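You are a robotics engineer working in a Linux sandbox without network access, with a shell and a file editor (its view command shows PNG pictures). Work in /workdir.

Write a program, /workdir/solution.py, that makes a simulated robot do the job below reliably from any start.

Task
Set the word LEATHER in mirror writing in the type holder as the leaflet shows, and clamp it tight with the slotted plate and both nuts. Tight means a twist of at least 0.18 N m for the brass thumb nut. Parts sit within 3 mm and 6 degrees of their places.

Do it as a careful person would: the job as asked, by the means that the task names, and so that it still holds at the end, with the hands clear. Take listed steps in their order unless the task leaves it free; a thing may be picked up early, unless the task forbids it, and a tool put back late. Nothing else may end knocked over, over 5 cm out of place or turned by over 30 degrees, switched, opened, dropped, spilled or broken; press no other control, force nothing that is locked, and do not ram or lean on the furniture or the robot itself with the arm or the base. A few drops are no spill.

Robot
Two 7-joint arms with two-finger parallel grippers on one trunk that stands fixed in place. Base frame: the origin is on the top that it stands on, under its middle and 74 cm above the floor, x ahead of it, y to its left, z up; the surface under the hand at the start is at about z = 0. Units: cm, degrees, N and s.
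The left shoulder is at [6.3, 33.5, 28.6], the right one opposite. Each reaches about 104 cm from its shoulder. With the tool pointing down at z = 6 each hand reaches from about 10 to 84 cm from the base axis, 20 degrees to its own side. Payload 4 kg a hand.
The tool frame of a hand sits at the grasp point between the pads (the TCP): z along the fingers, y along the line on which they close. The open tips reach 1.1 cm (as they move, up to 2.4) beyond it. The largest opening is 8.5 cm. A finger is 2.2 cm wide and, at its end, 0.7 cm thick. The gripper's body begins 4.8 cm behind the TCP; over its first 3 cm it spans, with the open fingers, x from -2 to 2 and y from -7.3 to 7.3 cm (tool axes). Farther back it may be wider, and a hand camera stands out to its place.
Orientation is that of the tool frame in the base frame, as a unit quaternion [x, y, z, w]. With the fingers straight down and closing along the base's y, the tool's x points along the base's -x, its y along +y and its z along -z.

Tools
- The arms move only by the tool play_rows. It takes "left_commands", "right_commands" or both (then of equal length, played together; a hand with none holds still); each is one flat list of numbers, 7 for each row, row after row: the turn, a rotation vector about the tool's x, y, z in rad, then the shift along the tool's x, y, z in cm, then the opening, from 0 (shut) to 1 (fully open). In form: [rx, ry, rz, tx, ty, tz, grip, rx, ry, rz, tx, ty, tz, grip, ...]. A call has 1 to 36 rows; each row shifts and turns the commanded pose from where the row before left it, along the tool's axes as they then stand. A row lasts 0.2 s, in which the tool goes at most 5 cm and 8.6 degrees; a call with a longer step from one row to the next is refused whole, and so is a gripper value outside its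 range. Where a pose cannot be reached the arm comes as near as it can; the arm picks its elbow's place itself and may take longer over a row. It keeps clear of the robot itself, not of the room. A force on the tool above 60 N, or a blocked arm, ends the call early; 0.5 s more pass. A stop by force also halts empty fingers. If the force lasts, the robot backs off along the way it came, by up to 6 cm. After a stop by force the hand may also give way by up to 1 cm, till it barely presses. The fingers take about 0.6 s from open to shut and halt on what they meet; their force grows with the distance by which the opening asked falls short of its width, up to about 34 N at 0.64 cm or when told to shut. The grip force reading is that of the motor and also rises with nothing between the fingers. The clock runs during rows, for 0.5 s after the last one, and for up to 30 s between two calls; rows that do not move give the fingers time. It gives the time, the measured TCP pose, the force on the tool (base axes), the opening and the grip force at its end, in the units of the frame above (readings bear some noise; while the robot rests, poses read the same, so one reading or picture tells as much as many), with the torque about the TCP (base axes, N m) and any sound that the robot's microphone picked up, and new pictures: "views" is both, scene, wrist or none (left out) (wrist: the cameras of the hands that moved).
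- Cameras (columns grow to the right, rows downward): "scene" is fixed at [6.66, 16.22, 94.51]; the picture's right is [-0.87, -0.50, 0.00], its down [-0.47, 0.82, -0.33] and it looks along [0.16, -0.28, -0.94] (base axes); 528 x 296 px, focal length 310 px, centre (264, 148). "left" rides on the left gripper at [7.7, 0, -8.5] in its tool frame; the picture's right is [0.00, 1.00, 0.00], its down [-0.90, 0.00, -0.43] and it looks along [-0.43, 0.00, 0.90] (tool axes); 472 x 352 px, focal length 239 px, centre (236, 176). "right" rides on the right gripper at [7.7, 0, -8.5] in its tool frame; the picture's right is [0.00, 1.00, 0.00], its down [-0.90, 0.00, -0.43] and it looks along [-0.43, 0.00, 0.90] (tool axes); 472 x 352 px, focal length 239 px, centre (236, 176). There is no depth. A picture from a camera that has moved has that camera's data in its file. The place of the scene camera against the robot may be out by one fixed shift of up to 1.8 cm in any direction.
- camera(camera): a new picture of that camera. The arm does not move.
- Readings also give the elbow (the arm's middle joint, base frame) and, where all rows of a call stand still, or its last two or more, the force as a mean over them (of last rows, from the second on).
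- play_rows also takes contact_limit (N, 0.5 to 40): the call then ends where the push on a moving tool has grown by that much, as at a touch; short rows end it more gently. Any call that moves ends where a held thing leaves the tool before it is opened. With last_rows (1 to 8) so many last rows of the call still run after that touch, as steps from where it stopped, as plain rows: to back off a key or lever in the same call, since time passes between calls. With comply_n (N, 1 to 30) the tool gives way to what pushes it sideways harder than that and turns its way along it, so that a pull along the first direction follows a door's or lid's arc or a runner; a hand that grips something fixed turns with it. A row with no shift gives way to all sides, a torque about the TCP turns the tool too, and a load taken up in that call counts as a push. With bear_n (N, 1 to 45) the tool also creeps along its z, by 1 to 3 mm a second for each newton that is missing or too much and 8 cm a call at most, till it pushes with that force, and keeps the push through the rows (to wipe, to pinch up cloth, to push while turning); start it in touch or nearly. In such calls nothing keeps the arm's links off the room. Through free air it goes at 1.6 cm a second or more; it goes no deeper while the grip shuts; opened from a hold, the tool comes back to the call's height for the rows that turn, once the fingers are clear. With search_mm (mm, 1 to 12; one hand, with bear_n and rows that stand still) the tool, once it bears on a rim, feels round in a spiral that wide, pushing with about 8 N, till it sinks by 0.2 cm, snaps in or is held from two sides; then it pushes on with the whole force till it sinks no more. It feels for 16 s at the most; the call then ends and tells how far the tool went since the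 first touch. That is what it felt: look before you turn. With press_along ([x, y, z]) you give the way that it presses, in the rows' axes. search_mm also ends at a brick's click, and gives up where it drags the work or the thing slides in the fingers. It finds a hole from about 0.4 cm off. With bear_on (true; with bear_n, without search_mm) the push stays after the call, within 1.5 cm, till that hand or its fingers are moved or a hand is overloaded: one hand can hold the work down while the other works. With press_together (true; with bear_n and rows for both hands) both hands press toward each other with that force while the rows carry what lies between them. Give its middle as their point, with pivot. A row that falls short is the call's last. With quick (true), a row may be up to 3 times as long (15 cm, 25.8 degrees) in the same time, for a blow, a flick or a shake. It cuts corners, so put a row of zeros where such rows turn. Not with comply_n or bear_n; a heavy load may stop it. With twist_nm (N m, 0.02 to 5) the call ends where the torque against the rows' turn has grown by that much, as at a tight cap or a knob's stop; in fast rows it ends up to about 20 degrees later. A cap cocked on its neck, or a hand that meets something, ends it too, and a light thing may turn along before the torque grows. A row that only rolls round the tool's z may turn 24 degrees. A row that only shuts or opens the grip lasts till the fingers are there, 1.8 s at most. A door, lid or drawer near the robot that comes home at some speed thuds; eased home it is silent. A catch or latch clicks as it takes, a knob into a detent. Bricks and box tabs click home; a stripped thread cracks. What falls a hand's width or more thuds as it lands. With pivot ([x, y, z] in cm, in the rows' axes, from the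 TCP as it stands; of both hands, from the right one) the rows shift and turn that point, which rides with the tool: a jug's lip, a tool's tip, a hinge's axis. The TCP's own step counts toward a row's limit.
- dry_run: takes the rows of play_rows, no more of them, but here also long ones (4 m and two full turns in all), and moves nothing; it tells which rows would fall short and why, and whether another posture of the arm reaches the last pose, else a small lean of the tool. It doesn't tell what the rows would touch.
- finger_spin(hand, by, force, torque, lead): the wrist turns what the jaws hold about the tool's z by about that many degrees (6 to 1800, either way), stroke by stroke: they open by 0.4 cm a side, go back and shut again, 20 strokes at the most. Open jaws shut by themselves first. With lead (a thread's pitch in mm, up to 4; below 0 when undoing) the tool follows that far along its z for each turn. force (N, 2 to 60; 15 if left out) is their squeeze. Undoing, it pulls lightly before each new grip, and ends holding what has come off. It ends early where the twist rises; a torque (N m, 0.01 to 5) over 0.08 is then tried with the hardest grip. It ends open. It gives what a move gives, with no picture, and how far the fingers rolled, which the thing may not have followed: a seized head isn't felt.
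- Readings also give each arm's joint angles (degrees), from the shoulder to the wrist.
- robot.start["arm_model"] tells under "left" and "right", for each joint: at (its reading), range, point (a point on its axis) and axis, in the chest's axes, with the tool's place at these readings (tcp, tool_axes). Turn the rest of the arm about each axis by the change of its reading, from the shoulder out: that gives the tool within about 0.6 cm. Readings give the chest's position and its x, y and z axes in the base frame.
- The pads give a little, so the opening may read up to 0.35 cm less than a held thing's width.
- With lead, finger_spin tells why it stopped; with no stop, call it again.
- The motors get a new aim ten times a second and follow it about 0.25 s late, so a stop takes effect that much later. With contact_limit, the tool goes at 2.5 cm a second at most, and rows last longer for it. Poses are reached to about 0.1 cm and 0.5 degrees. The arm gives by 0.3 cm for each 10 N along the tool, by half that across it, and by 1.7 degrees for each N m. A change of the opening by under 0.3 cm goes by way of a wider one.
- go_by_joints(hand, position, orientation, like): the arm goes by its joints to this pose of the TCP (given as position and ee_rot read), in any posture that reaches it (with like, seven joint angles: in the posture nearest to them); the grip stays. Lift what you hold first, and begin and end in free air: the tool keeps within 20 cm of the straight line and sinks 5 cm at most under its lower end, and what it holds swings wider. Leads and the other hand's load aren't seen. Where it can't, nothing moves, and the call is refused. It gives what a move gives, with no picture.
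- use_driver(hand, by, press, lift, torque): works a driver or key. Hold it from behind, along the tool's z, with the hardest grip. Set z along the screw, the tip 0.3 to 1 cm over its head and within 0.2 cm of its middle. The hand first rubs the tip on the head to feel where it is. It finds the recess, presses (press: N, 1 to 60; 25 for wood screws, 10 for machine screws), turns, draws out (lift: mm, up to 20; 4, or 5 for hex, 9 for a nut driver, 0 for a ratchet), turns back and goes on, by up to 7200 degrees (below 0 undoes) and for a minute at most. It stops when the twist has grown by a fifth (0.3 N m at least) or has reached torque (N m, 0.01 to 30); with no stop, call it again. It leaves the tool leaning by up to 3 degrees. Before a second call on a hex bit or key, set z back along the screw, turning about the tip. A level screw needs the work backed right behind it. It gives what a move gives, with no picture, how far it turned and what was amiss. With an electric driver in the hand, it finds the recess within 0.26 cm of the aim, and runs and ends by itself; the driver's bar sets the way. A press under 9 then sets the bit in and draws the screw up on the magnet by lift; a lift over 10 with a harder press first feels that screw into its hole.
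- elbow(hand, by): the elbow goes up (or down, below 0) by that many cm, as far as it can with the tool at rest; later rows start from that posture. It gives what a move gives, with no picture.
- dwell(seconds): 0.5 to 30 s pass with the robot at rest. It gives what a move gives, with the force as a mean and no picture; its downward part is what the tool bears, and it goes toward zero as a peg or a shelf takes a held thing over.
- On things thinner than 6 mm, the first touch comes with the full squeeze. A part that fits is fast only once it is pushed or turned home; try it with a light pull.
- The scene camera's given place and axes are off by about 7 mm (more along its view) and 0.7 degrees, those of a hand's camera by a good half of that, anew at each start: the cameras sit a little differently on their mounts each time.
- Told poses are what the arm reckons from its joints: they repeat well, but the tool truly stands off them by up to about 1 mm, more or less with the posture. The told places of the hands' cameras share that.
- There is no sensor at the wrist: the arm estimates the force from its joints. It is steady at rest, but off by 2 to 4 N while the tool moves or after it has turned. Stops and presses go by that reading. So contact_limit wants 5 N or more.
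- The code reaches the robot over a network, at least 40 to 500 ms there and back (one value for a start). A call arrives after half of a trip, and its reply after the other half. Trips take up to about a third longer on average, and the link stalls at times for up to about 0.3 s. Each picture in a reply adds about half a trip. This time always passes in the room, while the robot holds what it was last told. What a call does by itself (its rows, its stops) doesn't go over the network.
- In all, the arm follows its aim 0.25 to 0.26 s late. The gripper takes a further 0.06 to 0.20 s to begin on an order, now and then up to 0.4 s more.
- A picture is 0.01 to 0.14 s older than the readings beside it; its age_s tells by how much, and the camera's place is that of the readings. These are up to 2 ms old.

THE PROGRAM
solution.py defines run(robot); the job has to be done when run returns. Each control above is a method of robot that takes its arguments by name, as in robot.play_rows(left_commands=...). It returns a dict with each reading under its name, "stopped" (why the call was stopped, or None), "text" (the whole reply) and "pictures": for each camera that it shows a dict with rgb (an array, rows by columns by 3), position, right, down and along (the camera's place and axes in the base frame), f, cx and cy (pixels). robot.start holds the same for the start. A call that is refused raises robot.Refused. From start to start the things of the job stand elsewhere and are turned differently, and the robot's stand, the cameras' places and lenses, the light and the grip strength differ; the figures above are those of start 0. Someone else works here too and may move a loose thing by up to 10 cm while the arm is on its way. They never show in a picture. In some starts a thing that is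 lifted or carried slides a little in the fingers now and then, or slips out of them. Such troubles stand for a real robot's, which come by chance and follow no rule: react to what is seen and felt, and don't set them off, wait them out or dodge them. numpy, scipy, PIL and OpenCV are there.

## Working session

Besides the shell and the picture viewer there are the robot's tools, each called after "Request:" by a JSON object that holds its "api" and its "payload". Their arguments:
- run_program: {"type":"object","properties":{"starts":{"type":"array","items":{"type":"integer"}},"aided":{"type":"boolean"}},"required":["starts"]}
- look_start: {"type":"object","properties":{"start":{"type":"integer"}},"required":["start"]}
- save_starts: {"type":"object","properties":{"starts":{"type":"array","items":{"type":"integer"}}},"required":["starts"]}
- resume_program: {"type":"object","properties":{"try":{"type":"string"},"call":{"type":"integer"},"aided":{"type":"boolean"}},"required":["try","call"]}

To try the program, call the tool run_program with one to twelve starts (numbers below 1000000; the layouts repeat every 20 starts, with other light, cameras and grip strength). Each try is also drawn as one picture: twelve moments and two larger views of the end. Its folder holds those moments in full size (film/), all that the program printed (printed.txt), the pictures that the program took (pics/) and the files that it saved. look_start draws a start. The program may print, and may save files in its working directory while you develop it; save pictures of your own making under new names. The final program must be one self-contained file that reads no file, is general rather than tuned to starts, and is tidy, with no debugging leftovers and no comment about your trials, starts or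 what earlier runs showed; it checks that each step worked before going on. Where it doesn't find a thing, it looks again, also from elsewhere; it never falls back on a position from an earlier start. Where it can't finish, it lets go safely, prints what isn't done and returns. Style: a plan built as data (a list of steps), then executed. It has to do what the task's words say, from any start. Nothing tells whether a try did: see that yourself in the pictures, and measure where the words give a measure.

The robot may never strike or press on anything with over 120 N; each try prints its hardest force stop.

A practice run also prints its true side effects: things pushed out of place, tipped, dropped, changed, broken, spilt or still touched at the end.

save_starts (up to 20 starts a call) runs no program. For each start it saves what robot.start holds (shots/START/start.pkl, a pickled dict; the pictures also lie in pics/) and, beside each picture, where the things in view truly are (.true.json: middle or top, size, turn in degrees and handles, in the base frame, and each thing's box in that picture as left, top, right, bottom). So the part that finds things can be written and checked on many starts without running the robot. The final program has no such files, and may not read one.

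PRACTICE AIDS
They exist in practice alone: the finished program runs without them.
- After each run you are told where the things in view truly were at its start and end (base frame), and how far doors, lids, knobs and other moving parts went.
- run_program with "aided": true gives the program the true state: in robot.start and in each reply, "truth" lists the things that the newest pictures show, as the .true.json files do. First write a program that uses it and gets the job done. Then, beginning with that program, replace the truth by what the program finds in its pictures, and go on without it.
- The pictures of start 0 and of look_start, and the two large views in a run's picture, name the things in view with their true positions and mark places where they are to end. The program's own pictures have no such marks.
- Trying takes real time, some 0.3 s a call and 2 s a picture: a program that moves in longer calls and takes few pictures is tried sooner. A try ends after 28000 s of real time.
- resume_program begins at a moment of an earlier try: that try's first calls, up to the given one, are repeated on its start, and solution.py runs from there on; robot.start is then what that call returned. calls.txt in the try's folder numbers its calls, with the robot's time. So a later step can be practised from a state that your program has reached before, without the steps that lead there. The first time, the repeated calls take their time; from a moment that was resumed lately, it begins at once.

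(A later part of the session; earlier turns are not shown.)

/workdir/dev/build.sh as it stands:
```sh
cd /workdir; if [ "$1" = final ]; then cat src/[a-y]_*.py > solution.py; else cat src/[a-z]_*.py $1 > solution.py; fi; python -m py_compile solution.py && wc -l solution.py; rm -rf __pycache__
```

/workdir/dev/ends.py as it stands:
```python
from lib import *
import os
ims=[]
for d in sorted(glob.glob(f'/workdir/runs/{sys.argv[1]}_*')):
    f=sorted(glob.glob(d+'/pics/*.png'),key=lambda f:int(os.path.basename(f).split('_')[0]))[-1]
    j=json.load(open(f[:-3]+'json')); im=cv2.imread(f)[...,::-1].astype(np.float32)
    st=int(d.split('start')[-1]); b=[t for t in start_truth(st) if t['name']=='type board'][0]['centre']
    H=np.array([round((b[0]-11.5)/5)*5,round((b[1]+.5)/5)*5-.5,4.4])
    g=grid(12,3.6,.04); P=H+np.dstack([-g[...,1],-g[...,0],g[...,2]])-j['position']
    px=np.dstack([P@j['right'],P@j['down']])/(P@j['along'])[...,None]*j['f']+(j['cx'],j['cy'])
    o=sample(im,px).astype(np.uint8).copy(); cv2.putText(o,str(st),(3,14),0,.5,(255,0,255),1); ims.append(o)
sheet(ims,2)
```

```bash
cd /workdir/dev; grep -n "slipped" /tmp/fake1.txt | head -2; awk '/slipped/{f=1} f' /tmp/fake1.txt | cut -c1-200 | head -50; echo ......; awk '/slipped/{f=1} f' /tmp/fake15.txt | cut -c1-200 | head -40; grep -n "def rest_plate" -A32 fake.py
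```

```text
163:282  TROUBLE insert the plate slipped out of the fingers (0.1s)
164:282 PRINT Trying to lay on the slotted plate: the plate slipped out of the fingers
282  TROUBLE insert the plate slipped out of the fingers (0.1s)
282 PRINT Trying to lay on the slotted plate: the plate slipped out of the fingers
293  find_sloping_plate [V286 V288 V290 V292] [33.5, 14.0, 0.2]  -> plate<32.31 4.25 3.05 y81.4 t47.5> (3.3s)
293 examine  plate<33.49 14.00 0.00 y0.0> -> plate<32.31 4.25 3.05 y81.4 t47.5> (3.8s)
293 plan_move  plate<32.31 4.25 3.05 y81.4 t47.5> Seat(plate 0.00) -> None (1.7s)
296 HAND HIT <32.12 0.58 7.06 y-98.6v>
296 play_rows {'contact_limit': 6} [32.1, 0.6, 7.4] [0.0, 0.0, 0.0] 0 [the force on the tool changed]
308  find_sloping_plate [V301 V303 V305 V307] [30.5, -8.6, 3.2]  -> plate<32.29 4.29 3.04 y81.4 t47.4> (3.3s)
308 examine  plate<30.37 -8.55 3.05 y81.4 t47.5> -> plate<32.29 4.29 3.04 y81.4 t47.4> (3.7s)
308 plan_move  plate<32.29 4.29 3.04 y81.4 t47.4> Seat(plate 0.00) -> None (1.6s)
311 HAND HIT <32.10 0.62 7.11 y81.4v>
311 play_rows {'contact_limit': 6} [32.1, 0.6, 7.4] [0.0, 0.0, 0.0] 0 [the force on the tool changed]
323  find_sloping_plate [V316 V318 V320 V322] [30.5, -8.5, 3.2]  -> plate<30.56 2.08 0.45 y-92.2 t83.8> (3.3s)
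323 examine  plate<30.34 -8.52 3.04 y81.4 t47.4> -> plate<30.56 2.08 0.45 y-92.2 t83.8> (3.8s)
323 plan_move  plate<30.56 2.08 0.45 y-92.2 t83.8> Seat(plate 0.00) -> None (0.9s)
326 HAND HIT <30.95 -0.74 7.37 y87.8v>
326 play_rows {'contact_limit': 6} [31.0, -0.7, 7.7] [0.0, 0.0, 0.0] 0 [the force on the tool changed]
338  find_sloping_plate [V331 V333 V335 V337] [30.4, -7.6, 0.5]  -> None (3.3s)
338 examine  plate<30.20 -7.59 0.45 y-92.2 t83.8> -> None (3.7s)
344 stock [nut<17.94 0.29 0.05 y-0.0> V<38.80 0.10 0.54 y-90.1> M<44.45 6.81 0.26 y-90.1> nut<21.32 -25.31 0.00 y-0.0>]
348  settled  [V345 V347] plate<30.00 4.50 0.00 y-89.9> -> None (0.0s)
352  find_sloping_plate [V345 V347 V349 V351] [30.0, 4.5, 0.2]  -> plate<32.31 4.26 3.06 y81.4 t47.5> (3.2s)
352 examine  plate<30.00 4.50 0.00 y-89.9> -> plate<32.31 4.26 3.06 y81.4 t47.5> (3.8s)
352 plan_move  plate<32.31 4.26 3.06 y81.4 t47.5> Seat(plate 0.00) -> None (1.6s)
355 HAND HIT <33.22 7.88 6.54 y-98.6v>
355 play_rows {'contact_limit': 6} [33.2, 7.9, 6.8] [0.0, 0.0, 0.0] 0 [the force on the tool changed]
367  find_sloping_plate [V360 V362 V364 V366] [34.4, 17.1, 3.2]  -> plate<32.31 4.27 3.01 y81.3 t47.3> (3.1s)
367 examine  plate<34.24 17.07 3.06 y81.4 t47.5> -> plate<32.31 4.27 3.01 y81.3 t47.3> (3.6s)
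367 plan_move  plate<32.31 4.27 3.01 y81.3 t47.3> Seat(plate 0.00) -> None (1.7s)
370 HAND HIT <33.23 7.88 6.54 y81.3v>
370 play_rows {'contact_limit': 6} [33.2, 7.9, 6.8] [0.0, 0.0, 0.0] 0 [the force on the tool changed]
382  find_sloping_plate [V375 V377 V379 V381] [34.5, 17.1, 3.2]  -> plate<32.31 4.25 3.05 y-98.6 t47.6> (3.4s)
382 examine  plate<34.27 17.07 3.01 y81.3 t47.3> -> plate<32.31 4.25 3.05 y-98.6 t47.6> (3.8s)
382 plan_move  plate<32.31 4.25 3.05 y-98.6 t47.6> Seat(plate 0.00) -> None (1.7s)
382 PRINT Trying to lay on the slotted plate: there is no way to take hold of the plate
390  find_sloping_plate [V383 V385 V387 V389] [32.5, 4.2, 3.2]  -> plate<32.30 4.25 3.04 y81.3 t47.5> (3.4s)
390 examine  plate<32.31 4.25 3.05 y-98.6 t47.6> -> plate<32.30 4.25 3.04 y81.3 t47.5> (3.9s)
390 plan_move  plate<32.30 4.25 3.04 y81.3 t47.5> Seat(plate 0.00) -> None (1.7s)
393 HAND HIT <32.11 0.58 7.06 y-98.7v>
393 play_rows {'contact_limit': 6} [32.1, 0.6, 7.4] [0.0, 0.0, 0.0] 0 [the force on the tool changed]
394 HAND HIT <32.03 0.09 7.35 y-98.7v>
394 play_rows {'contact_limit': 12} [32.1, 0.6, 7.4] [0.0, 0.0, 0.0] 0 [the force on the tool changed]
405  find_sloping_plate [V398 V400 V402 V404] [32.5, 4.2, 3.2]  -> plate<32.30 4.27 3.05 y81.3 t47.4> (3.3s)
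405 examine  plate<32.30 4.25 3.04 y81.3 t47.5> -> plate<32.30 4.27 3.05 y81.3 t47.4> (3.7s)
405 plan_move  plate<32.30 4.27 3.05 y81.3 t47.4> Seat(plate 0.00) -> None (1.7s)
408 HAND HIT <32.12 0.60 7.06 y81.3v>
408 play_rows {'contact_limit': 6} [32.1, 0.6, 7.4] [0.0, 0.0, 0.0] 0 [the force on the tool changed]
409 HAND HIT <32.04 0.11 7.36 y81.3v>
409 play_rows {'contact_limit': 12} [32.1, 0.6, 7.4] [0.0, 0.0, 0.0] 0 [the force on the tool changed]
420  find_sloping_plate [V413 V415 V417 V419] [32.5, 4.3, 3.2]  -> plate<32.30 4.26 3.06 y81.4 t47.6> (3.2s)
......
255  TROUBLE insert the plate slipped out of the fingers (0.1s)
255 PRINT Trying to lay on the slotted plate: the plate slipped out of the fingers
266  find_sloping_plate [V259 V261 V263 V265] [29.1, 14.4, 0.2]  -> plate<32.67 8.79 2.50 y87.7 t51.2> (3.2s)
266 examine  plate<29.09 14.44 0.00 y0.0> -> plate<32.67 8.79 2.50 y87.7 t51.2> (3.6s)
266 plan_move  plate<32.67 8.79 2.50 y87.7 t51.2> Seat(plate 0.00) -> None (1.8s)
269 HAND HIT <32.91 5.08 6.16 y-92.3v>
269 play_rows {'contact_limit': 6} [32.9, 5.1, 6.5] [0.0, 0.0, 0.0] 0 [the force on the tool changed]
281  find_sloping_plate [V274 V276 V278 V280] [32.3, -4.2, 2.7]  -> plate<32.63 8.81 2.50 y87.7 t51.2> (3.4s)
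281 examine  plate<32.14 -4.20 2.50 y87.7 t51.2> -> plate<32.63 8.81 2.50 y87.7 t51.2> (3.8s)
281 plan_move  plate<32.63 8.81 2.50 y87.7 t51.2> Seat(plate 0.00) -> None (1.8s)
284 HAND HIT <32.87 5.09 6.16 y87.7v>
284 play_rows {'contact_limit': 6} [32.9, 5.1, 6.5] [0.0, 0.0, 0.0] 0 [the force on the tool changed]
296  find_sloping_plate [V289 V291 V293 V295] [32.3, -4.2, 2.7]  -> None (3.5s)
296 examine  plate<32.11 -4.18 2.50 y87.7 t51.2> -> None (4.0s)
302 stock [V<38.80 0.12 0.54 y-89.8> M<44.41 6.84 0.30 y-90.1> nut<27.27 -20.26 0.07 y-0.0> nut<37.83 -19.40 0.05 y-0.0>]
306  settled  [V303 V305] plate<30.00 4.50 0.00 y-89.8> -> None (0.0s)
310  find_sloping_plate [V303 V305 V307 V309] [30.0, 4.5, 0.2]  -> plate<32.65 8.78 2.49 y-92.3 t51.0> (3.3s)
310 examine  plate<30.00 4.50 0.00 y-89.8> -> plate<32.65 8.78 2.49 y-92.3 t51.0> (3.8s)
310 plan_move  plate<32.65 8.78 2.49 y-92.3 t51.0> Seat(plate 0.00) -> None (1.7s)
310 PRINT Trying to lay on the slotted plate: there is no way to take hold of the plate
318  find_sloping_plate [V311 V313 V315 V317] [32.8, 8.8, 2.7]  -> plate<32.66 8.77 2.50 y87.7 t51.1> (3.3s)
318 examine  plate<32.65 8.78 2.49 y-92.3 t51.0> -> plate<32.66 8.77 2.50 y87.7 t51.1> (3.8s)
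318 plan_move  plate<32.66 8.77 2.50 y87.7 t51.1> Seat(plate 0.00) -> None (1.7s)
321 HAND HIT <32.90 5.06 6.16 y-92.3v>
321 play_rows {'contact_limit': 6} [32.9, 5.1, 6.5] [0.0, 0.0, 0.0] 0 [the force on the tool changed]
333  find_sloping_plate [V326 V328 V330 V332] [32.3, -4.2, 2.7]  -> plate<32.63 8.80 2.51 y87.7 t51.1> (3.4s)
333 examine  plate<32.14 -4.22 2.50 y87.7 t51.1> -> plate<32.63 8.80 2.51 y87.7 t51.1> (3.8s)
333 plan_move  plate<32.63 8.80 2.51 y87.7 t51.1> Seat(plate 0.00) -> None (1.7s)
336 HAND HIT <32.87 5.09 6.16 y87.7v>
336 play_rows {'contact_limit': 6} [32.9, 5.1, 6.5] [0.0, 0.0, 0.0] 0 [the force on the tool changed]
348  find_sloping_plate [V341 V343 V345 V347] [32.3, -4.2, 2.7]  -> None (3.1s)
348 examine  plate<32.11 -4.19 2.51 y87.7 t51.1> -> None (3.5s)
354 stock [V<38.80 0.12 0.54 y-89.8> M<44.41 6.84 0.30 y-90.1> nut<27.27 -20.26 0.07 y-0.0> nut<37.83 -19.40 0.05 y-0.0>]
358  settled  [V355 V357] plate<30.00 4.50 0.00 y-89.8> -> None (0.0s)
362  find_sloping_plate [V355 V357 V359 V361] [30.0, 4.5, 0.2]  -> plate<32.65 8.78 2.49 y-92.3 t51.0> (3.4s)
362 examine  plate<30.00 4.50 0.00 y-89.8> -> plate<32.65 8.78 2.49 y-92.3 t51.0> (4.0s)
362 plan_move  plate<32.65 8.78 2.49 y-92.3 t51.0> Seat(plate 0.00) -> None (1.8s)
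362 PRINT Trying to lay on the slotted plate: there is no way to take hold of the plate
370  find_sloping_plate [V363 V365 V367 V369] [32.8, 8.8, 2.7]  -> plate<32.66 8.77 2.50 y87.7 t51.1> (3.3s)
370 examine  plate<32.65 8.78 2.49 y-92.3 t51.0> -> plate<32.66 8.77 2.50 y87.7 t51.1> (3.8s)
63:    def rest_plate(s,p,xy,yaw):
64-        from scipy.optimize import linprog
65-        g=grid(10,2,.25).reshape(-1,3); g=g[~(abs(g[:,:2])<SLOT).all(1)]; F=flat(*xy,0,yaw); P=put(F,g); h=np.zeros(len(g))
66-        for b in s.fixed()[:4]+s.R+[b.at(s.H) for b in STUDS]+[b for o in s.parts if o is not p for b in o.boxes()]:
67-            h=np.maximum(h,(b.distance(P+(0,0,b.pose[2,3]))<0)*b.corners()[:,2].max())
68-        a,bx,by=linprog([1,s.rng.normal(0,.01),s.rng.normal(0,.01)],-np.c_[g[:,2]+1,g[:,:2]],-h,bounds=(None,None)).x
69-        p.pose=F@shift(z=a)@turn(y=-np.degrees(np.arctan(bx)))@turn(x=np.degrees(np.arctan(by))); lib._log('EVENT',p,round(bx,2),round(by,2))
70-    def scatter(s,p,att):
71-        if p.kind=='plate':
72-            u=s.rng.uniform(); return s.rest_plate(p,(u*p.middle+(1-u)*s.was[:3,3])[:2]+s.rng.uniform(-4,4,2),heading(s.was)+u*wrap(heading(p.pose)-heading(s.was)))
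73-        while True:
74-            q=Part(p.kind,turn(z=s.rng.uniform(0,360))@att); q.pose=shift(*p.middle[:2]+s.rng.uniform(-7,7,2),-q.corners()[:,2].min())@q.pose
75-            if clearance(surface(q.boxes(),.5),s.fixed()+[b for o in s.parts if o is not p for b in o.boxes()])>.1: p.pose=q.pose; lib._log('EVENT',p); return
76-    def go_by_joints(s,hand,position,orientation,like):
77-        h=hand; s.t+=1+abs(np.array(like)-s.q[h]).max()/20; s.q[h]=np.array(like); s.put(h,nudge(np.r_[position,Rotation.from_quat(orientation).as_rotvec(degrees=True)]))
78-        if s.held[h] and (('drop',s.grabs) in s.events or ('drop',s.held[h][0].kind) in s.events):
79-            s.events=[e for e in s.events if e!=('drop',s.held[h][0].kind)]
80-            p=s.held[h][0]; s.held[h]=None; s.w[h]=0; s.scatter(p,[turn(y=90),turn(x=98),turn(y=180),turn()][s.rng.integers(3) if p.kind in FONT else 3 if p.kind=='plate' else 2*s.rng.integers(2)]); return s.reply('the held thing left the tool')
81-        if ('move',s.grabs) in s.events and not s.held[h]:
82-            for p in s.parts:
83-                if apart(p.middle,position)<2 and p.pose[2,3]<1: s.scatter(p,turn()); s.events.remove(('move',s.grabs)); break
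84-        return s.reply()
85-    def play_rows(s,left_commands=None,right_commands=None,views=None,**k):
86-        h='left' if left_commands else 'right'; rows=np.reshape(left_commands or right_commands,(-1,7))
87-        if len(rows)>36 or norm(rows[:,:3],axis=1).max()>.15 or norm(rows[:,3:6],axis=1).max()>5 or rows[:,6].max()>1: raise s.Refused('long')
88-        s.t+=.5
89-        for row in rows:
90-            s.t+=.2; old=s.pose[h]; s.put(h,old@nudge(np.r_[row[3:6],np.degrees(row[:3])])); w=row[6]*8.5
91-            if w>0 and s.held[h] and s.held[h][0].kind!='plate' and s.held[h][0].corners()[:,2].min()<.7:
92-                p=s.held[h][0]; A=[turn(),turn(y=180),turn(y=90),turn(y=-90)]+([turn(x=98),turn(x=-98)] if p.kind in FONT else [turn(y=90)@turn(z=a) for a in range(0,360,30)] if abs(lean(p.pose)-90)<25 else [])
93-                up=max((a[2,:3] for a in (A if p.kind in FONT or len(A)>4 else A[:2])),key=lambda u:u@p.pose[2,:3]); m=p.middle
94-                p.pose=turn(*Rotation.align_vectors([[0,0,1]],[p.pose[:3,:3]@up])[0].as_rotvec(degrees=True))@p.pose; p.pose=shift(*(m-p.middle)[:2],-p.corners()[:,2].min())@p.pose
95-            if w>0: s.held[h]=None; s.w[h]=w
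```

```bash
cd /workdir; sh dev/build.sh final; cp solution.py /tmp/final_v3b.py; grep -n "pickle\|open(\|truth\|_LOG" solution.py
```

```text
1964 solution.py
```

Request:
{"api": "run_program", "payload": {"starts": [180,181,183,184,185,186,187,190,194,195,196,199], "aided": false}}

```text
start 180: the program ran to its end; ended at 1256 s after 438 calls; force stops 0; side effects: none; picture: runs/022_start180/film.png
truly, at the start (base frame, cm): letter l type middle [22.9, -25.7, 1.4], turned -76.0 degrees; letter e type middle [39.0, -25.7, 1.4], turned -81.0 degrees; letter a type middle [29.2, -11.5, 1.4], turned -95.0 degrees; letter t type middle [39.8, 21.6, 1.4], turned 116.0 degrees; letter h type middle [37.2, -16.1, 1.4], turned -32.0 degrees; letter e type middle [21.9, -11.6, 1.4], turned 95.0 degrees; letter r type middle [17.7, -22.2, 1.4], turned -138.0 degrees; slotted plate middle [25.0, 21.5, 1.7], turned 10.0 degrees; brass thumb nut middle [17.3, -15.9, 0.6], turned 64.0 degrees; brass thumb nut middle [18.4, -0.1, 0.6], turned 171.0 degrees; leaflet middle [54.8, 10.1, 13.3], turned -87.0 degrees; letter m type middle [39.2, 6.7, 2.0], turned -90.0 degrees; type board middle [36.5, 4.5, 0.5], turned -90.0 degrees; letter v type middle [33.8, 0.1, 2.0], turned -90.0 degrees
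truly, at the end (base frame, cm): letter l type middle [25.0, 0.0, 3.0], turned -90.0 degrees; letter e type middle [24.9, 7.2, 3.0], turned -90.0 degrees; letter a type middle [25.0, 2.7, 3.0], turned -90.0 degrees; letter t type middle [24.9, 4.3, 3.0], turned -90.0 degrees; letter h type middle [25.0, 5.8, 3.0], turned 90.0 degrees; letter e type middle [25.0, 1.2, 3.0], turned -90.0 degrees; letter r type middle [25.0, 8.9, 3.0], turned -90.0 degrees; slotted plate middle [24.9, 4.6, 2.5], turned 90.0 degrees; brass thumb nut middle [25.0, 13.1, 3.3], turned -156.0 degrees; brass thumb nut middle [25.0, -4.1, 3.3], turned 177.0 degrees
Trying to set the R type: the R is no longer where it was
LEATHER is set and clamped.

start 181: the program ran to its end; ended at 1247 s after 440 calls; force stops 0; side effects: none; picture: runs/022_start181/film.png
truly, at the start (base frame, cm): letter l type middle [41.0, -15.9, 1.4], turned -82.0 degrees; letter e type middle [34.3, -12.5, 1.4], turned -105.0 degrees; letter a type middle [44.1, -19.8, 1.4], turned -39.0 degrees; letter t type middle [43.0, 18.4, 1.4], turned -54.0 degrees; letter h type middle [23.6, 18.7, 1.4], turned -2.0 degrees; letter e type middle [29.6, -12.0, 1.4], turned 1.0 degrees; letter r type middle [24.3, -6.8, 1.4], turned 86.0 degrees; slotted plate middle [37.0, 23.5, 1.7], turned 0.0 degrees; brass thumb nut middle [21.3, -25.3, 0.6], turned 107.0 degrees; brass thumb nut middle [17.9, 0.3, 0.6], turned -142.0 degrees; letter m type middle [44.2, 6.7, 2.0], turned -90.0 degrees; letter v type middle [38.8, 0.1, 2.0], turned -90.0 degrees; type board middle [41.5, 4.5, 0.5], turned -90.0 degrees; leaflet middle [62.2, 9.7, 13.3], turned -89.0 degrees; plate rest middle [37.0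, 23.5, 0.7], turned -90.0 degrees
truly, at the end (base frame, cm): letter l type middle [30.0, 0.0, 3.0], turned -90.0 degrees; letter e type middle [30.0, 7.3, 3.0], turned -90.0 degrees; letter a type middle [30.0, 2.7, 3.0], turned -90.0 degrees; letter t type middle [30.0, 4.3, 3.0], turned -90.0 degrees; letter h type middle [30.0, 5.8, 3.0], turned 90.0 degrees; letter e type middle [30.0, 1.2, 3.0], turned -90.0 degrees; letter r type middle [30.0, 8.8, 3.0], turned -90.0 degrees; slotted plate middle [30.0, 4.5, 2.5], turned 90.0 degrees; brass thumb nut middle [30.0, 13.1, 3.3], turned -56.0 degrees; brass thumb nut middle [30.0, -4.1, 3.3], turned -159.0 degrees
LEATHER is set and clamped.

start 183: the program ran to its end; ended at 1240 s after 434 calls; force stops 0; side effects: none; picture: runs/022_start183/film.png
truly, at the start (base frame, cm): letter l type middle [28.3, -13.6, 1.4], turned 95.0 degrees; letter e type middle [23.1, -5.1, 1.4], turned 87.0 degrees; letter a type middle [49.1, -8.6, 1.4], turned -174.0 degrees; letter t type middle [37.1, 18.3, 1.4], turned -108.0 degrees; letter h type middle [48.9, 15.3, 1.4], turned -5.0 degrees; letter e type middle [33.7, 13.5, 1.4], turned -3.0 degrees; letter r type middle [18.0, 4.4, 1.4], turned 16.0 degrees; slotted plate middle [37.2, 25.8, 1.7], turned -16.0 degrees; brass thumb nut middle [30.6, -19.1, 0.6], turned -123.0 degrees; brass thumb nut middle [15.1, -7.3, 0.6], turned 121.0 degrees; letter m type middle [44.2, 6.7, 2.0], turned -90.0 degrees; plate rest middle [37.2, 25.8, 0.7], turned -106.0 degrees; type board middle [41.5, 4.5, 0.5], turned -90.0 degrees; leaflet middle [61.8, 2.1, 13.3], turned -90.0 degrees; letter v type middle [38.8, 0.1, 2.0], turned -90.0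 degrees; white stiffener frame middle [34.0, 43.7, 1.5], turned 0.0 degrees
truly, at the end (base frame, cm): letter l type middle [30.0, 0.0, 3.0], turned -90.0 degrees; letter e type middle [30.0, 1.2, 3.0], turned -90.0 degrees; letter a type middle [30.0, 2.7, 3.0], turned -90.0 degrees; letter t type middle [30.0, 4.3, 3.0], turned -90.0 degrees; letter h type middle [30.0, 5.8, 3.0], turned -90.0 degrees; letter e type middle [30.0, 7.3, 3.0], turned -90.0 degrees; letter r type middle [30.0, 8.9, 3.0], turned -90.0 degrees; slotted plate middle [30.0, 4.5, 2.5], turned -90.0 degrees; brass thumb nut middle [30.0, 13.1, 3.3], turned 64.0 degrees; brass thumb nut middle [30.0, -4.1, 3.3], turned -4.0 degrees
Trying to set the R type: the R is no longer where it was
LEATHER is set and clamped.

start 184: the program ran to its end; ended at 1329 s after 516 calls; force stops 0; side effects: none; picture: runs/022_start184/film.png
truly, at the start (base frame, cm): letter l type middle [13.9, -6.8, 1.4], turned 80.0 degrees; letter e type middle [23.2, -2.3, 1.4], turned 19.0 degrees; letter a type middle [49.3, 2.6, 1.4], turned -163.0 degrees; letter t type middle [33.3, -29.0, 1.4], turned 13.0 degrees; letter h type middle [32.8, -23.2, 1.4], turned -6.0 degrees; letter e type middle [32.9, 8.0, 0.7], turned 16.0 degrees; letter r type middle [33.9, 24.1, 1.4], turned 12.0 degrees; slotted plate middle [36.7, 14.2, 1.7], turned 1.0 degrees; brass thumb nut middle [21.5, -7.9, 0.6], turned 6.0 degrees; brass thumb nut middle [48.2, -20.7, 0.6], turned 145.0 degrees; plate rest middle [36.7, 14.2, 0.7], turned -89.0 degrees; letter v type middle [38.8, -9.9, 2.0], turned -90.0 degrees; leaflet middle [62.1, -6.6, 13.3], turned -89.0 degrees; letter m type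 middle [44.2, -3.3, 2.0], turned -90.0 degrees; type board middle [41.5, -5.5, 0.5], turned -90.0 degrees; white stiffener frame middle [34.0, 33.7, 1.5], turned 0.0 degrees
truly, at the end (base frame, cm): letter l type middle [30.0, -10.0, 3.0], turned -90.0 degrees; letter e type middle [30.0, -8.8, 3.0], turned -90.0 degrees; letter a type middle [30.0, -7.3, 3.0], turned -90.0 degrees; letter t type middle [30.0, -5.7, 3.0], turned -90.0 degrees; letter h type middle [30.0, -4.2, 3.0], turned -90.0 degrees; letter e type middle [30.0, -2.7, 3.0], turned -90.0 degrees; letter r type middle [30.0, -1.3, 3.0], turned -90.0 degrees; slotted plate middle [30.0, -5.6, 2.5], turned 90.0 degrees; brass thumb nut middle [30.0, -14.1, 3.3], turned -119.0 degrees; brass thumb nut middle [30.0, 3.1, 3.3], turned 160.0 degrees
Trying to set the E type: the E slipped out of the fingers
Trying to lay on the slotted plate: the plate slipped out of the fingers
Trying to lay on the slotted plate: the plate slipped out of the fingers
LEATHER is set and clamped.

start 185: the program ran to its end; ended at 1354 s after 426 calls; force stops 0; side effects: none; picture: runs/022_start185/film.png
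truly, at the start (base frame, cm): letter l type middle [29.4, -10.9, 1.4], turned 133.0 degrees; letter e type middle [41.1, -13.8, 1.4], turned -118.0 degrees; letter a type middle [30.5, -23.0, 1.4], turned -171.0 degrees; letter t type middle [38.2, 21.1, 1.4], turned -126.0 degrees; letter h type middle [36.8, 12.7, 1.4], turned -16.0 degrees; letter e type middle [35.3, -15.0, 1.4], turned 46.0 degrees; letter r type middle [16.8, -12.2, 1.4], turned -18.0 degrees; slotted plate middle [24.7, 18.6, 1.7], turned 2.0 degrees; brass thumb nut middle [25.3, -19.8, 0.6], turned -44.0 degrees; brass thumb nut middle [30.9, -29.3, 0.6], turned -21.0 degrees; leaflet middle [56.9, -0.1, 13.3], turned -92.0 degrees; letter m type middle [39.2, 1.7, 2.0], turned -90.0 degrees; letter v type middle [33.8, -4.9, 2.0], turned -90.0 degrees; type board middle [36.5, -0.5, 0.5], turned -90.0 degrees
truly, at the end (base frame, cm): letter l type middle [25.0, -4.8, 3.0], turned -90.0 degrees; letter e type middle [25.0, 2.5, 3.0], turned -90.0 degrees; letter a type middle [25.0, -2.1, 3.0], turned -90.0 degrees; letter t type middle [25.0, -0.5, 3.0], turned -90.0 degrees; letter h type middle [25.0, 1.0, 3.0], turned 90.0 degrees; letter e type middle [25.0, -3.6, 3.0], turned -90.0 degrees; letter r type middle [25.0, 3.9, 3.0], turned -90.0 degrees; slotted plate middle [24.9, -0.4, 2.5], turned 90.0 degrees; brass thumb nut middle [25.0, 8.1, 3.3], turned 177.0 degrees
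LEATHER is set and clamped.

start 186: the program ran to its end; ended at 1226 s after 451 calls; force stops 0; side effects: none; picture: runs/022_start186/film.png
truly, at the start (base frame, cm): letter l type middle [19.5, -8.4, 1.4], turned 170.0 degrees; letter e type middle [28.6, -25.1, 1.4], turned 87.0 degrees; letter a type middle [15.7, -1.9, 1.4], turned -151.0 degrees; letter t type middle [24.8, 28.0, 1.4], turned 167.0 degrees; letter h type middle [29.9, 5.5, 1.4], turned -106.0 degrees; letter e type middle [26.5, -18.7, 1.4], turned 166.0 degrees; letter r type middle [37.0, -26.5, 1.4], turned 103.0 degrees; slotted plate middle [21.9, 16.7, 1.7], turned 8.0 degrees; brass thumb nut middle [20.7, -21.3, 0.6], turned -50.0 degrees; brass thumb nut middle [36.4, -16.5, 0.6], turned 17.0 degrees; leaflet middle [54.4, -12.7, 13.3], turned -95.0 degrees; letter m type middle [39.2, 1.7, 2.0], turned -90.0 degrees; letter v type middle [33.8, -4.9, 2.0], turned -90.0 degrees; type board middle [36.5, -0.5, 0.5], turned -90.0 degrees
truly, at the end (base frame, cm): letter l type middle [25.0, -5.0, 3.0], turned -90.0 degrees; letter e type middle [25.0, 2.2, 3.0], turned -90.0 degrees; letter a type middle [25.0, -2.3, 3.0], turned -90.0 degrees; letter t type middle [25.0, -0.7, 3.0], turned -90.0 degrees; letter h type middle [25.0, 0.8, 3.0], turned -90.0 degrees; letter e type middle [25.0, -3.8, 3.0], turned -90.0 degrees; letter r type middle [25.0, 3.9, 3.0], turned -90.0 degrees; slotted plate middle [24.9, -0.5, 2.5], turned 90.0 degrees; brass thumb nut middle [25.0, 8.1, 3.3], turned 139.0 degrees; brass thumb nut middle [25.0, -9.1, 3.3], turned -12.0 degrees
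Trying to set the A type: the A is no longer where it was
LEATHER is set and clamped.

start 187: the program ran to its end; ended at 1465 s after 514 calls; force stops 0; side effects: none; picture: runs/022_start187/film.png
truly, at the start (base frame, cm): letter l type middle [29.0, -16.5, 1.4], turned -132.0 degrees; letter e type middle [37.3, 30.7, 1.4], turned -138.0 degrees; letter a type middle [12.8, 1.7, 1.4], turned -11.0 degrees; letter t type middle [27.7, -11.8, 1.4], turned -40.0 degrees; letter h type middle [37.4, -11.8, 1.4], turned -54.0 degrees; letter e type middle [38.5, 17.8, 1.4], turned 9.0 degrees; letter r type middle [11.9, 7.4, 1.4], turned 90.0 degrees; slotted plate middle [25.6, 21.3, 1.7], turned -10.0 degrees; brass thumb nut middle [12.8, -12.8, 0.6], turned -8.0 degrees; brass thumb nut middle [3.6, -10.6, 0.6], turned -4.0 degrees; leaflet middle [50.9, 4.5, 13.3], turned -90.0 degrees; letter m type middle [34.2, 6.7, 2.0], turned -90.0 degrees; type board middle [31.5, 4.5, 0.5], turned -90.0 degrees; letter v type middle [28.8, 0.1, 2.0], turned -90.0 degrees; plate rest middle [25.6, 21.3, 0.7], turned -100.0 degrees
truly, at the end (base frame, cm): letter l type middle [20.0, 0.0, 3.0], turned -90.0 degrees; letter e type middle [20.0, 1.2, 3.0], turned -90.0 degrees; letter a type middle [20.0, 2.7, 3.0], turned -90.0 degrees; letter t type middle [20.0, 4.3, 3.0], turned -90.0 degrees; letter h type middle [20.0, 5.8, 3.0], turned 90.0 degrees; letter e type middle [20.0, 7.3, 3.0], turned -89.0 degrees; letter r type middle [20.0, 8.8, 3.0], turned -90.0 degrees; slotted plate middle [20.0, 4.6, 2.5], turned 90.0 degrees; brass thumb nut middle [20.0, -4.1, 3.3], turned -147.0 degrees; brass thumb nut middle [20.0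, 13.1, 3.3], turned -41.0 degrees
Trying to set the E type: the left arm did not arrive: it fell short
Trying to set the E type: the left arm did not arrive: it fell short
Trying to set the E type: the right arm has no clear way
Trying to start the left nut: the nut slipped out of the fingers
LEATHER is set and clamped.

start 190: the program ran to its end; ended at 1588 s after 613 calls; force stops 0; side effects: none; picture: runs/022_start190/film.png
truly, at the start (base frame, cm): letter l type middle [39.6, 34.2, 1.4], turned 92.0 degrees; letter e type middle [38.2, -23.4, 1.4], turned 133.0 degrees; letter a type middle [21.4, -20.4, 1.4], turned -86.0 degrees; letter t type middle [18.7, 11.2, 1.4], turned -91.0 degrees; letter h type middle [35.8, 29.9, 1.4], turned -25.0 degrees; letter e type middle [35.6, -12.8, 1.4], turned -55.0 degrees; letter r type middle [26.1, 29.9, 1.4], turned -156.0 degrees; slotted plate middle [38.9, 22.2, 1.7], turned -1.0 degrees; brass thumb nut middle [20.8, 0.8, 0.6], turned 144.0 degrees; brass thumb nut middle [22.3, 5.8, 0.6], turned -178.0 degrees; letter v type middle [38.8, 0.1, 2.0], turned -90.0 degrees; black zip middle [34.0, 50.3, 1.7], turned 0.0 degrees; letter m type middle [44.2, 6.7, 2.0], turned -90.0 degrees; white stiffener frame middle [34.0, 43.7, 1.5], turned 0.0 degrees; type board middle [41.5, 4.5, 0.5], turned -90.0 degrees; zip rest middle [34.0, 47.0, 0.7], turned -90.0 degrees
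truly, at the end (base frame, cm): letter l type middle [30.0, 0.0, 3.0], turned -90.0 degrees; letter e type middle [30.0, 7.4, 3.0], turned -90.0 degrees; letter a type middle [30.0, 2.8, 3.0], turned -90.0 degrees; letter t type middle [30.0, 4.4, 3.0], turned -90.0 degrees; letter h type middle [30.0, 5.9, 3.0], turned 90.0 degrees; letter e type middle [30.0, 1.3, 3.0], turned -90.0 degrees; letter r type middle [30.0, 8.8, 3.0], turned -90.0 degrees; slotted plate middle [30.0, 4.5, 2.5], turned 90.0 degrees; brass thumb nut middle [30.0, 13.1, 3.3], turned 97.0 degrees; brass thumb nut middle [30.0, -4.1, 3.3], turned 69.0 degrees
Trying to set the A type: the A has slid in the fingers
Trying to set the R type: the R is no longer where it was
Trying to lay on the slotted plate: the plate slipped out of the fingers
Trying to lay on the slotted plate: the plate slipped out of the fingers
Trying to lay on the slotted plate: the plate slipped out of the fingers
LEATHER is set and clamped.

start 194: the program ran to its end; ended at 1328 s after 439 calls; force stops 0; side effects: none; picture: runs/022_start194/film.png
truly, at the start (base frame, cm): letter l type middle [33.7, 2.2, 1.4], turned 131.0 degrees; letter e type middle [23.1, -0.4, 1.4], turned 175.0 degrees; letter a type middle [23.0, 12.8, 1.4], turned -66.0 degrees; letter t type middle [15.9, 4.7, 1.4], turned 170.0 degrees; letter h type middle [44.6, -10.4, 1.4], turned -22.0 degrees; letter e type middle [24.3, -17.9, 1.4], turned 45.0 degrees; letter r type middle [26.3, -11.8, 1.4], turned -21.0 degrees; slotted plate middle [38.9, 26.6, 1.7], turned 2.0 degrees; brass thumb nut middle [30.5, -11.7, 0.6], turned -99.0 degrees; brass thumb nut middle [40.0, -11.7, 0.6], turned -158.0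 degrees; leaflet middle [61.2, 11.4, 13.3], turned -91.0 degrees; letter m type middle [44.2, 6.7, 2.0], turned -90.0 degrees; plate rest middle [38.9, 26.6, 0.7], turned -88.0 degrees; type board middle [41.5, 4.5, 0.5], turned -90.0 degrees; letter v type middle [38.8, 0.1, 2.0], turned -90.0 degrees; white stiffener frame middle [34.0, 43.7, 1.5], turned 0.0 degrees
truly, at the end (base frame, cm): letter l type middle [30.0, 0.0, 3.0], turned -90.0 degrees; letter e type middle [30.0, 1.3, 3.0], turned -90.0 degrees; letter a type middle [30.0, 2.8, 3.0], turned -90.0 degrees; letter t type middle [30.0, 4.3, 3.0], turned -90.0 degrees; letter h type middle [30.0, 5.8, 3.0], turned -90.0 degrees; letter e type middle [30.0, 7.3, 3.0], turned -90.0 degrees; letter r type middle [30.0, 8.8, 3.0], turned -90.0 degrees; slotted plate middle [29.9, 4.6, 2.5], turned -90.0 degrees; brass thumb nut middle [30.0, -4.1, 3.3], turned 43.0 degrees; brass thumb nut middle [30.0, 13.1, 3.3], turned 44.0 degrees
Trying to set the T type: the T slipped out of the fingers
LEATHER is set and clamped.

start 195: the program ran to its end; ended at 1261 s after 472 calls; force stops 0; side effects: none; picture: runs/022_start195/film.png
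truly, at the start (base frame, cm): letter l type middle [22.3, 7.7, 1.4], turned 15.0 degrees; letter e type middle [42.2, 24.3, 1.4], turned -66.0 degrees; letter a type middle [34.2, -25.2, 1.4], turned 29.0 degrees; letter t type middle [34.3, -3.9, 1.4], turned 152.0 degrees; letter h type middle [25.5, -14.7, 1.4], turned 57.0 degrees; letter e type middle [42.6, -19.8, 1.4], turned 153.0 degrees; letter r type middle [38.2, -10.1, 1.4], turned 180.0 degrees; slotted plate middle [28.2, 24.4, 1.7], turned -13.0 degrees; brass thumb nut middle [27.3, -20.3, 0.6], turned -81.0 degrees; brass thumb nut middle [37.8, -19.4, 0.6], turned 25.0 degrees; leaflet middle [60.2, 0.9, 13.3], turned -88.0 degrees; letter m type middle [44.2, 6.7, 2.0], turned -90.0 degrees; letter v type middle [38.8, 0.1, 2.0], turned -90.0 degrees; type board middle [41.5, 4.5, 0.5], turned -90.0 degrees; plate rest middle [28.2, 24.4, 0.7], turned -103.0 degrees
truly, at the end (base frame, cm): letter l type middle [30.0, 0.0, 3.0], turned -90.0 degrees; letter e type middle [30.0, 1.2, 3.0], turned -90.0 degrees; letter a type middle [30.0, 2.8, 3.0], turned -90.0 degrees; letter t type middle [30.0, 4.4, 3.0], turned -90.0 degrees; letter h type middle [30.0, 5.9, 3.0], turned 90.0 degrees; letter e type middle [29.9, 7.3, 3.0], turned -90.0 degrees; letter r type middle [30.0, 8.8, 3.0], turned -89.0 degrees; slotted plate middle [29.9, 4.5, 2.5], turned 90.0 degrees; brass thumb nut middle [30.0, 13.1, 3.3], turned 112.0 degrees; brass thumb nut middle [30.0, -4.1, 3.3], turned -22.0 degrees
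Trying to set the E type: the E slipped out of the fingers
Trying to set the A type: the A slipped out of the fingers
LEATHER is set and clamped.

start 196: the program ran to its end; ended at 1161 s after 416 calls; force stops 0; side effects: none; picture: runs/022_start196/film.png
truly, at the start (base frame, cm): letter l type middle [25.0, -23.7, 1.4], turned -79.0 degrees; letter e type middle [16.3, -0.4, 1.4], turned 168.0 degrees; letter a type middle [24.0, -2.0, 1.4], turned -19.0 degrees; letter t type middle [44.2, -22.8, 1.4], turned 132.0 degrees; letter h type middle [43.2, 29.0, 1.4], turned 67.0 degrees; letter e type middle [35.9, -19.4, 1.4], turned 32.0 degrees; letter r type middle [34.6, -13.3, 1.4], turned 109.0 degrees; slotted plate middle [30.8, 21.0, 1.7], turned -7.0 degrees; brass thumb nut middle [44.5, -11.4, 0.6], turned 127.0 degrees; brass thumb nut middle [27.2, -17.4, 0.6], turned 28.0 degrees; leaflet middle [59.6, 6.2, 13.3], turned -88.0 degrees; letter m type middle [44.2, 6.7, 2.0], turned -90.0 degrees; type board middle [41.5, 4.5, 0.5], turned -90.0 degrees; letter v type middle [38.8, 0.1, 2.0], turned -90.0 degrees; plate rest middle [30.8, 21.0, 0.7], turned -97.0 degrees; white stiffener frame middle [34.0, 43.7, 1.5], turned 0.0 degrees
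truly, at the end (base frame, cm): letter l type middle [30.0, 0.0, 3.0], turned -90.0 degrees; letter e type middle [30.0, 1.2, 3.0], turned -90.0 degrees; letter a type middle [30.0, 2.7, 3.0], turned -90.0 degrees; letter t type middle [30.0, 4.3, 3.0], turned -90.0 degrees; letter h type middle [30.0, 5.8, 3.0], turned 90.0 degrees; letter e type middle [30.0, 7.3, 3.0], turned -90.0 degrees; letter r type middle [30.0, 8.8, 3.0], turned -90.0 degrees; slotted plate middle [29.9, 4.5, 2.5], turned 90.0 degrees; brass thumb nut middle [30.0, -4.1, 3.3], turned 6.0 degrees; brass thumb nut middle [30.0, 13.1, 3.3], turned -130.0 degrees
LEATHER is set and clamped.

start 199: the program ran to its end; ended at 2017 s after 586 calls; force stops 0; side effects: none; picture: runs/022_start199/film.png
truly, at the start (base frame, cm): letter l type middle [47.6, 30.9, 1.4], turned -23.0 degrees; letter e type middle [16.8, 14.5, 1.4], turned 135.0 degrees; letter a type middle [21.7, 0.6, 1.4], turned -80.0 degrees; letter t type middle [42.8, -16.5, 1.4], turned -68.0 degrees; letter h type middle [29.5, -22.1, 1.4], turned 30.0 degrees; letter e type middle [34.9, 0.3, 1.4], turned -17.0 degrees; letter r type middle [34.2, 9.9, 1.4], turned -31.0 degrees; slotted plate middle [35.1, 24.7, 1.7], turned 4.0 degrees; brass thumb nut middle [40.9, -10.3, 0.6], turned 128.0 degrees; brass thumb nut middle [36.0, -17.4, 0.6], turned 31.0 degrees; plate rest middle [35.1, 24.7, 0.7], turned -86.0 degrees; leaflet middle [60.3, 6.0, 13.3], turned -91.0 degrees; letter m type middle [44.2, 6.7, 2.0], turned -90.0 degrees; letter v type middle [38.8, 0.1, 2.0], turned -90.0 degrees; type board middle [41.5, 4.5, 0.5], turned -90.0 degrees; white stiffener frame middle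 [34.0, 43.7, 1.5], turned 0.0 degrees
truly, at the end (base frame, cm): letter l type middle [30.0, 0.0, 3.0], turned -90.0 degrees; letter e type middle [29.9, 1.2, 3.0], turned -90.0 degrees; letter a type middle [29.9, 2.7, 3.0], turned -90.0 degrees; letter t type middle [29.9, 4.3, 3.0], turned -90.0 degrees; letter h type middle [29.9, 5.8, 3.0], turned -90.0 degrees; letter e type middle [30.0, 7.3, 3.0], turned -90.0 degrees; letter r type middle [29.9, 8.8, 3.0], turned -90.0 degrees; slotted plate middle [29.9, 4.6, 2.5], turned 90.0 degrees; brass thumb nut middle [30.0, 13.1, 3.3], turned 30.0 degrees; brass thumb nut middle [30.0, -4.1, 3.3], turned 12.0 degrees
Trying to set the L type: the L slipped out of the fingers
Trying to set the E type: the E slipped out of the fingers
Trying to start the right nut: the nut slipped out of the fingers
LEATHER is set and clamped.
```

```bash
cd /workdir/dev; python ends.py 022; ls ../runs/022_start187; sed -n 1,400p ../runs/022_start187/calls.txt | cut -c1-200 | awk 'NR<6'; grep -n -i "stop\|short\|block" ../runs/022_start187/calls.txt | cut -c1-220 | head -40
```

```text
calls.txt
film
film.png
pics
printed.txt
solution.py
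1 7.8 s go_by_joints
2 15.8 s go_by_joints
3 23.3 s go_by_joints
4 24.2 s play_rows
5 29.4 s go_by_jointsTraceback (most recent call last):
  File "/workdir/dev/ends.py", line 7, in <module>
    st=int(d.split('start')[-1]); b=[t for t in start_truth(st) if t['name']=='type board'][0]['centre']
                                    ~~~~~~~~~~~~~~~~~~~~~~~~~~~~~~~~~~~~~~~~~~~~~~~~~~~~~~~^^^
IndexError: list index out of range
```

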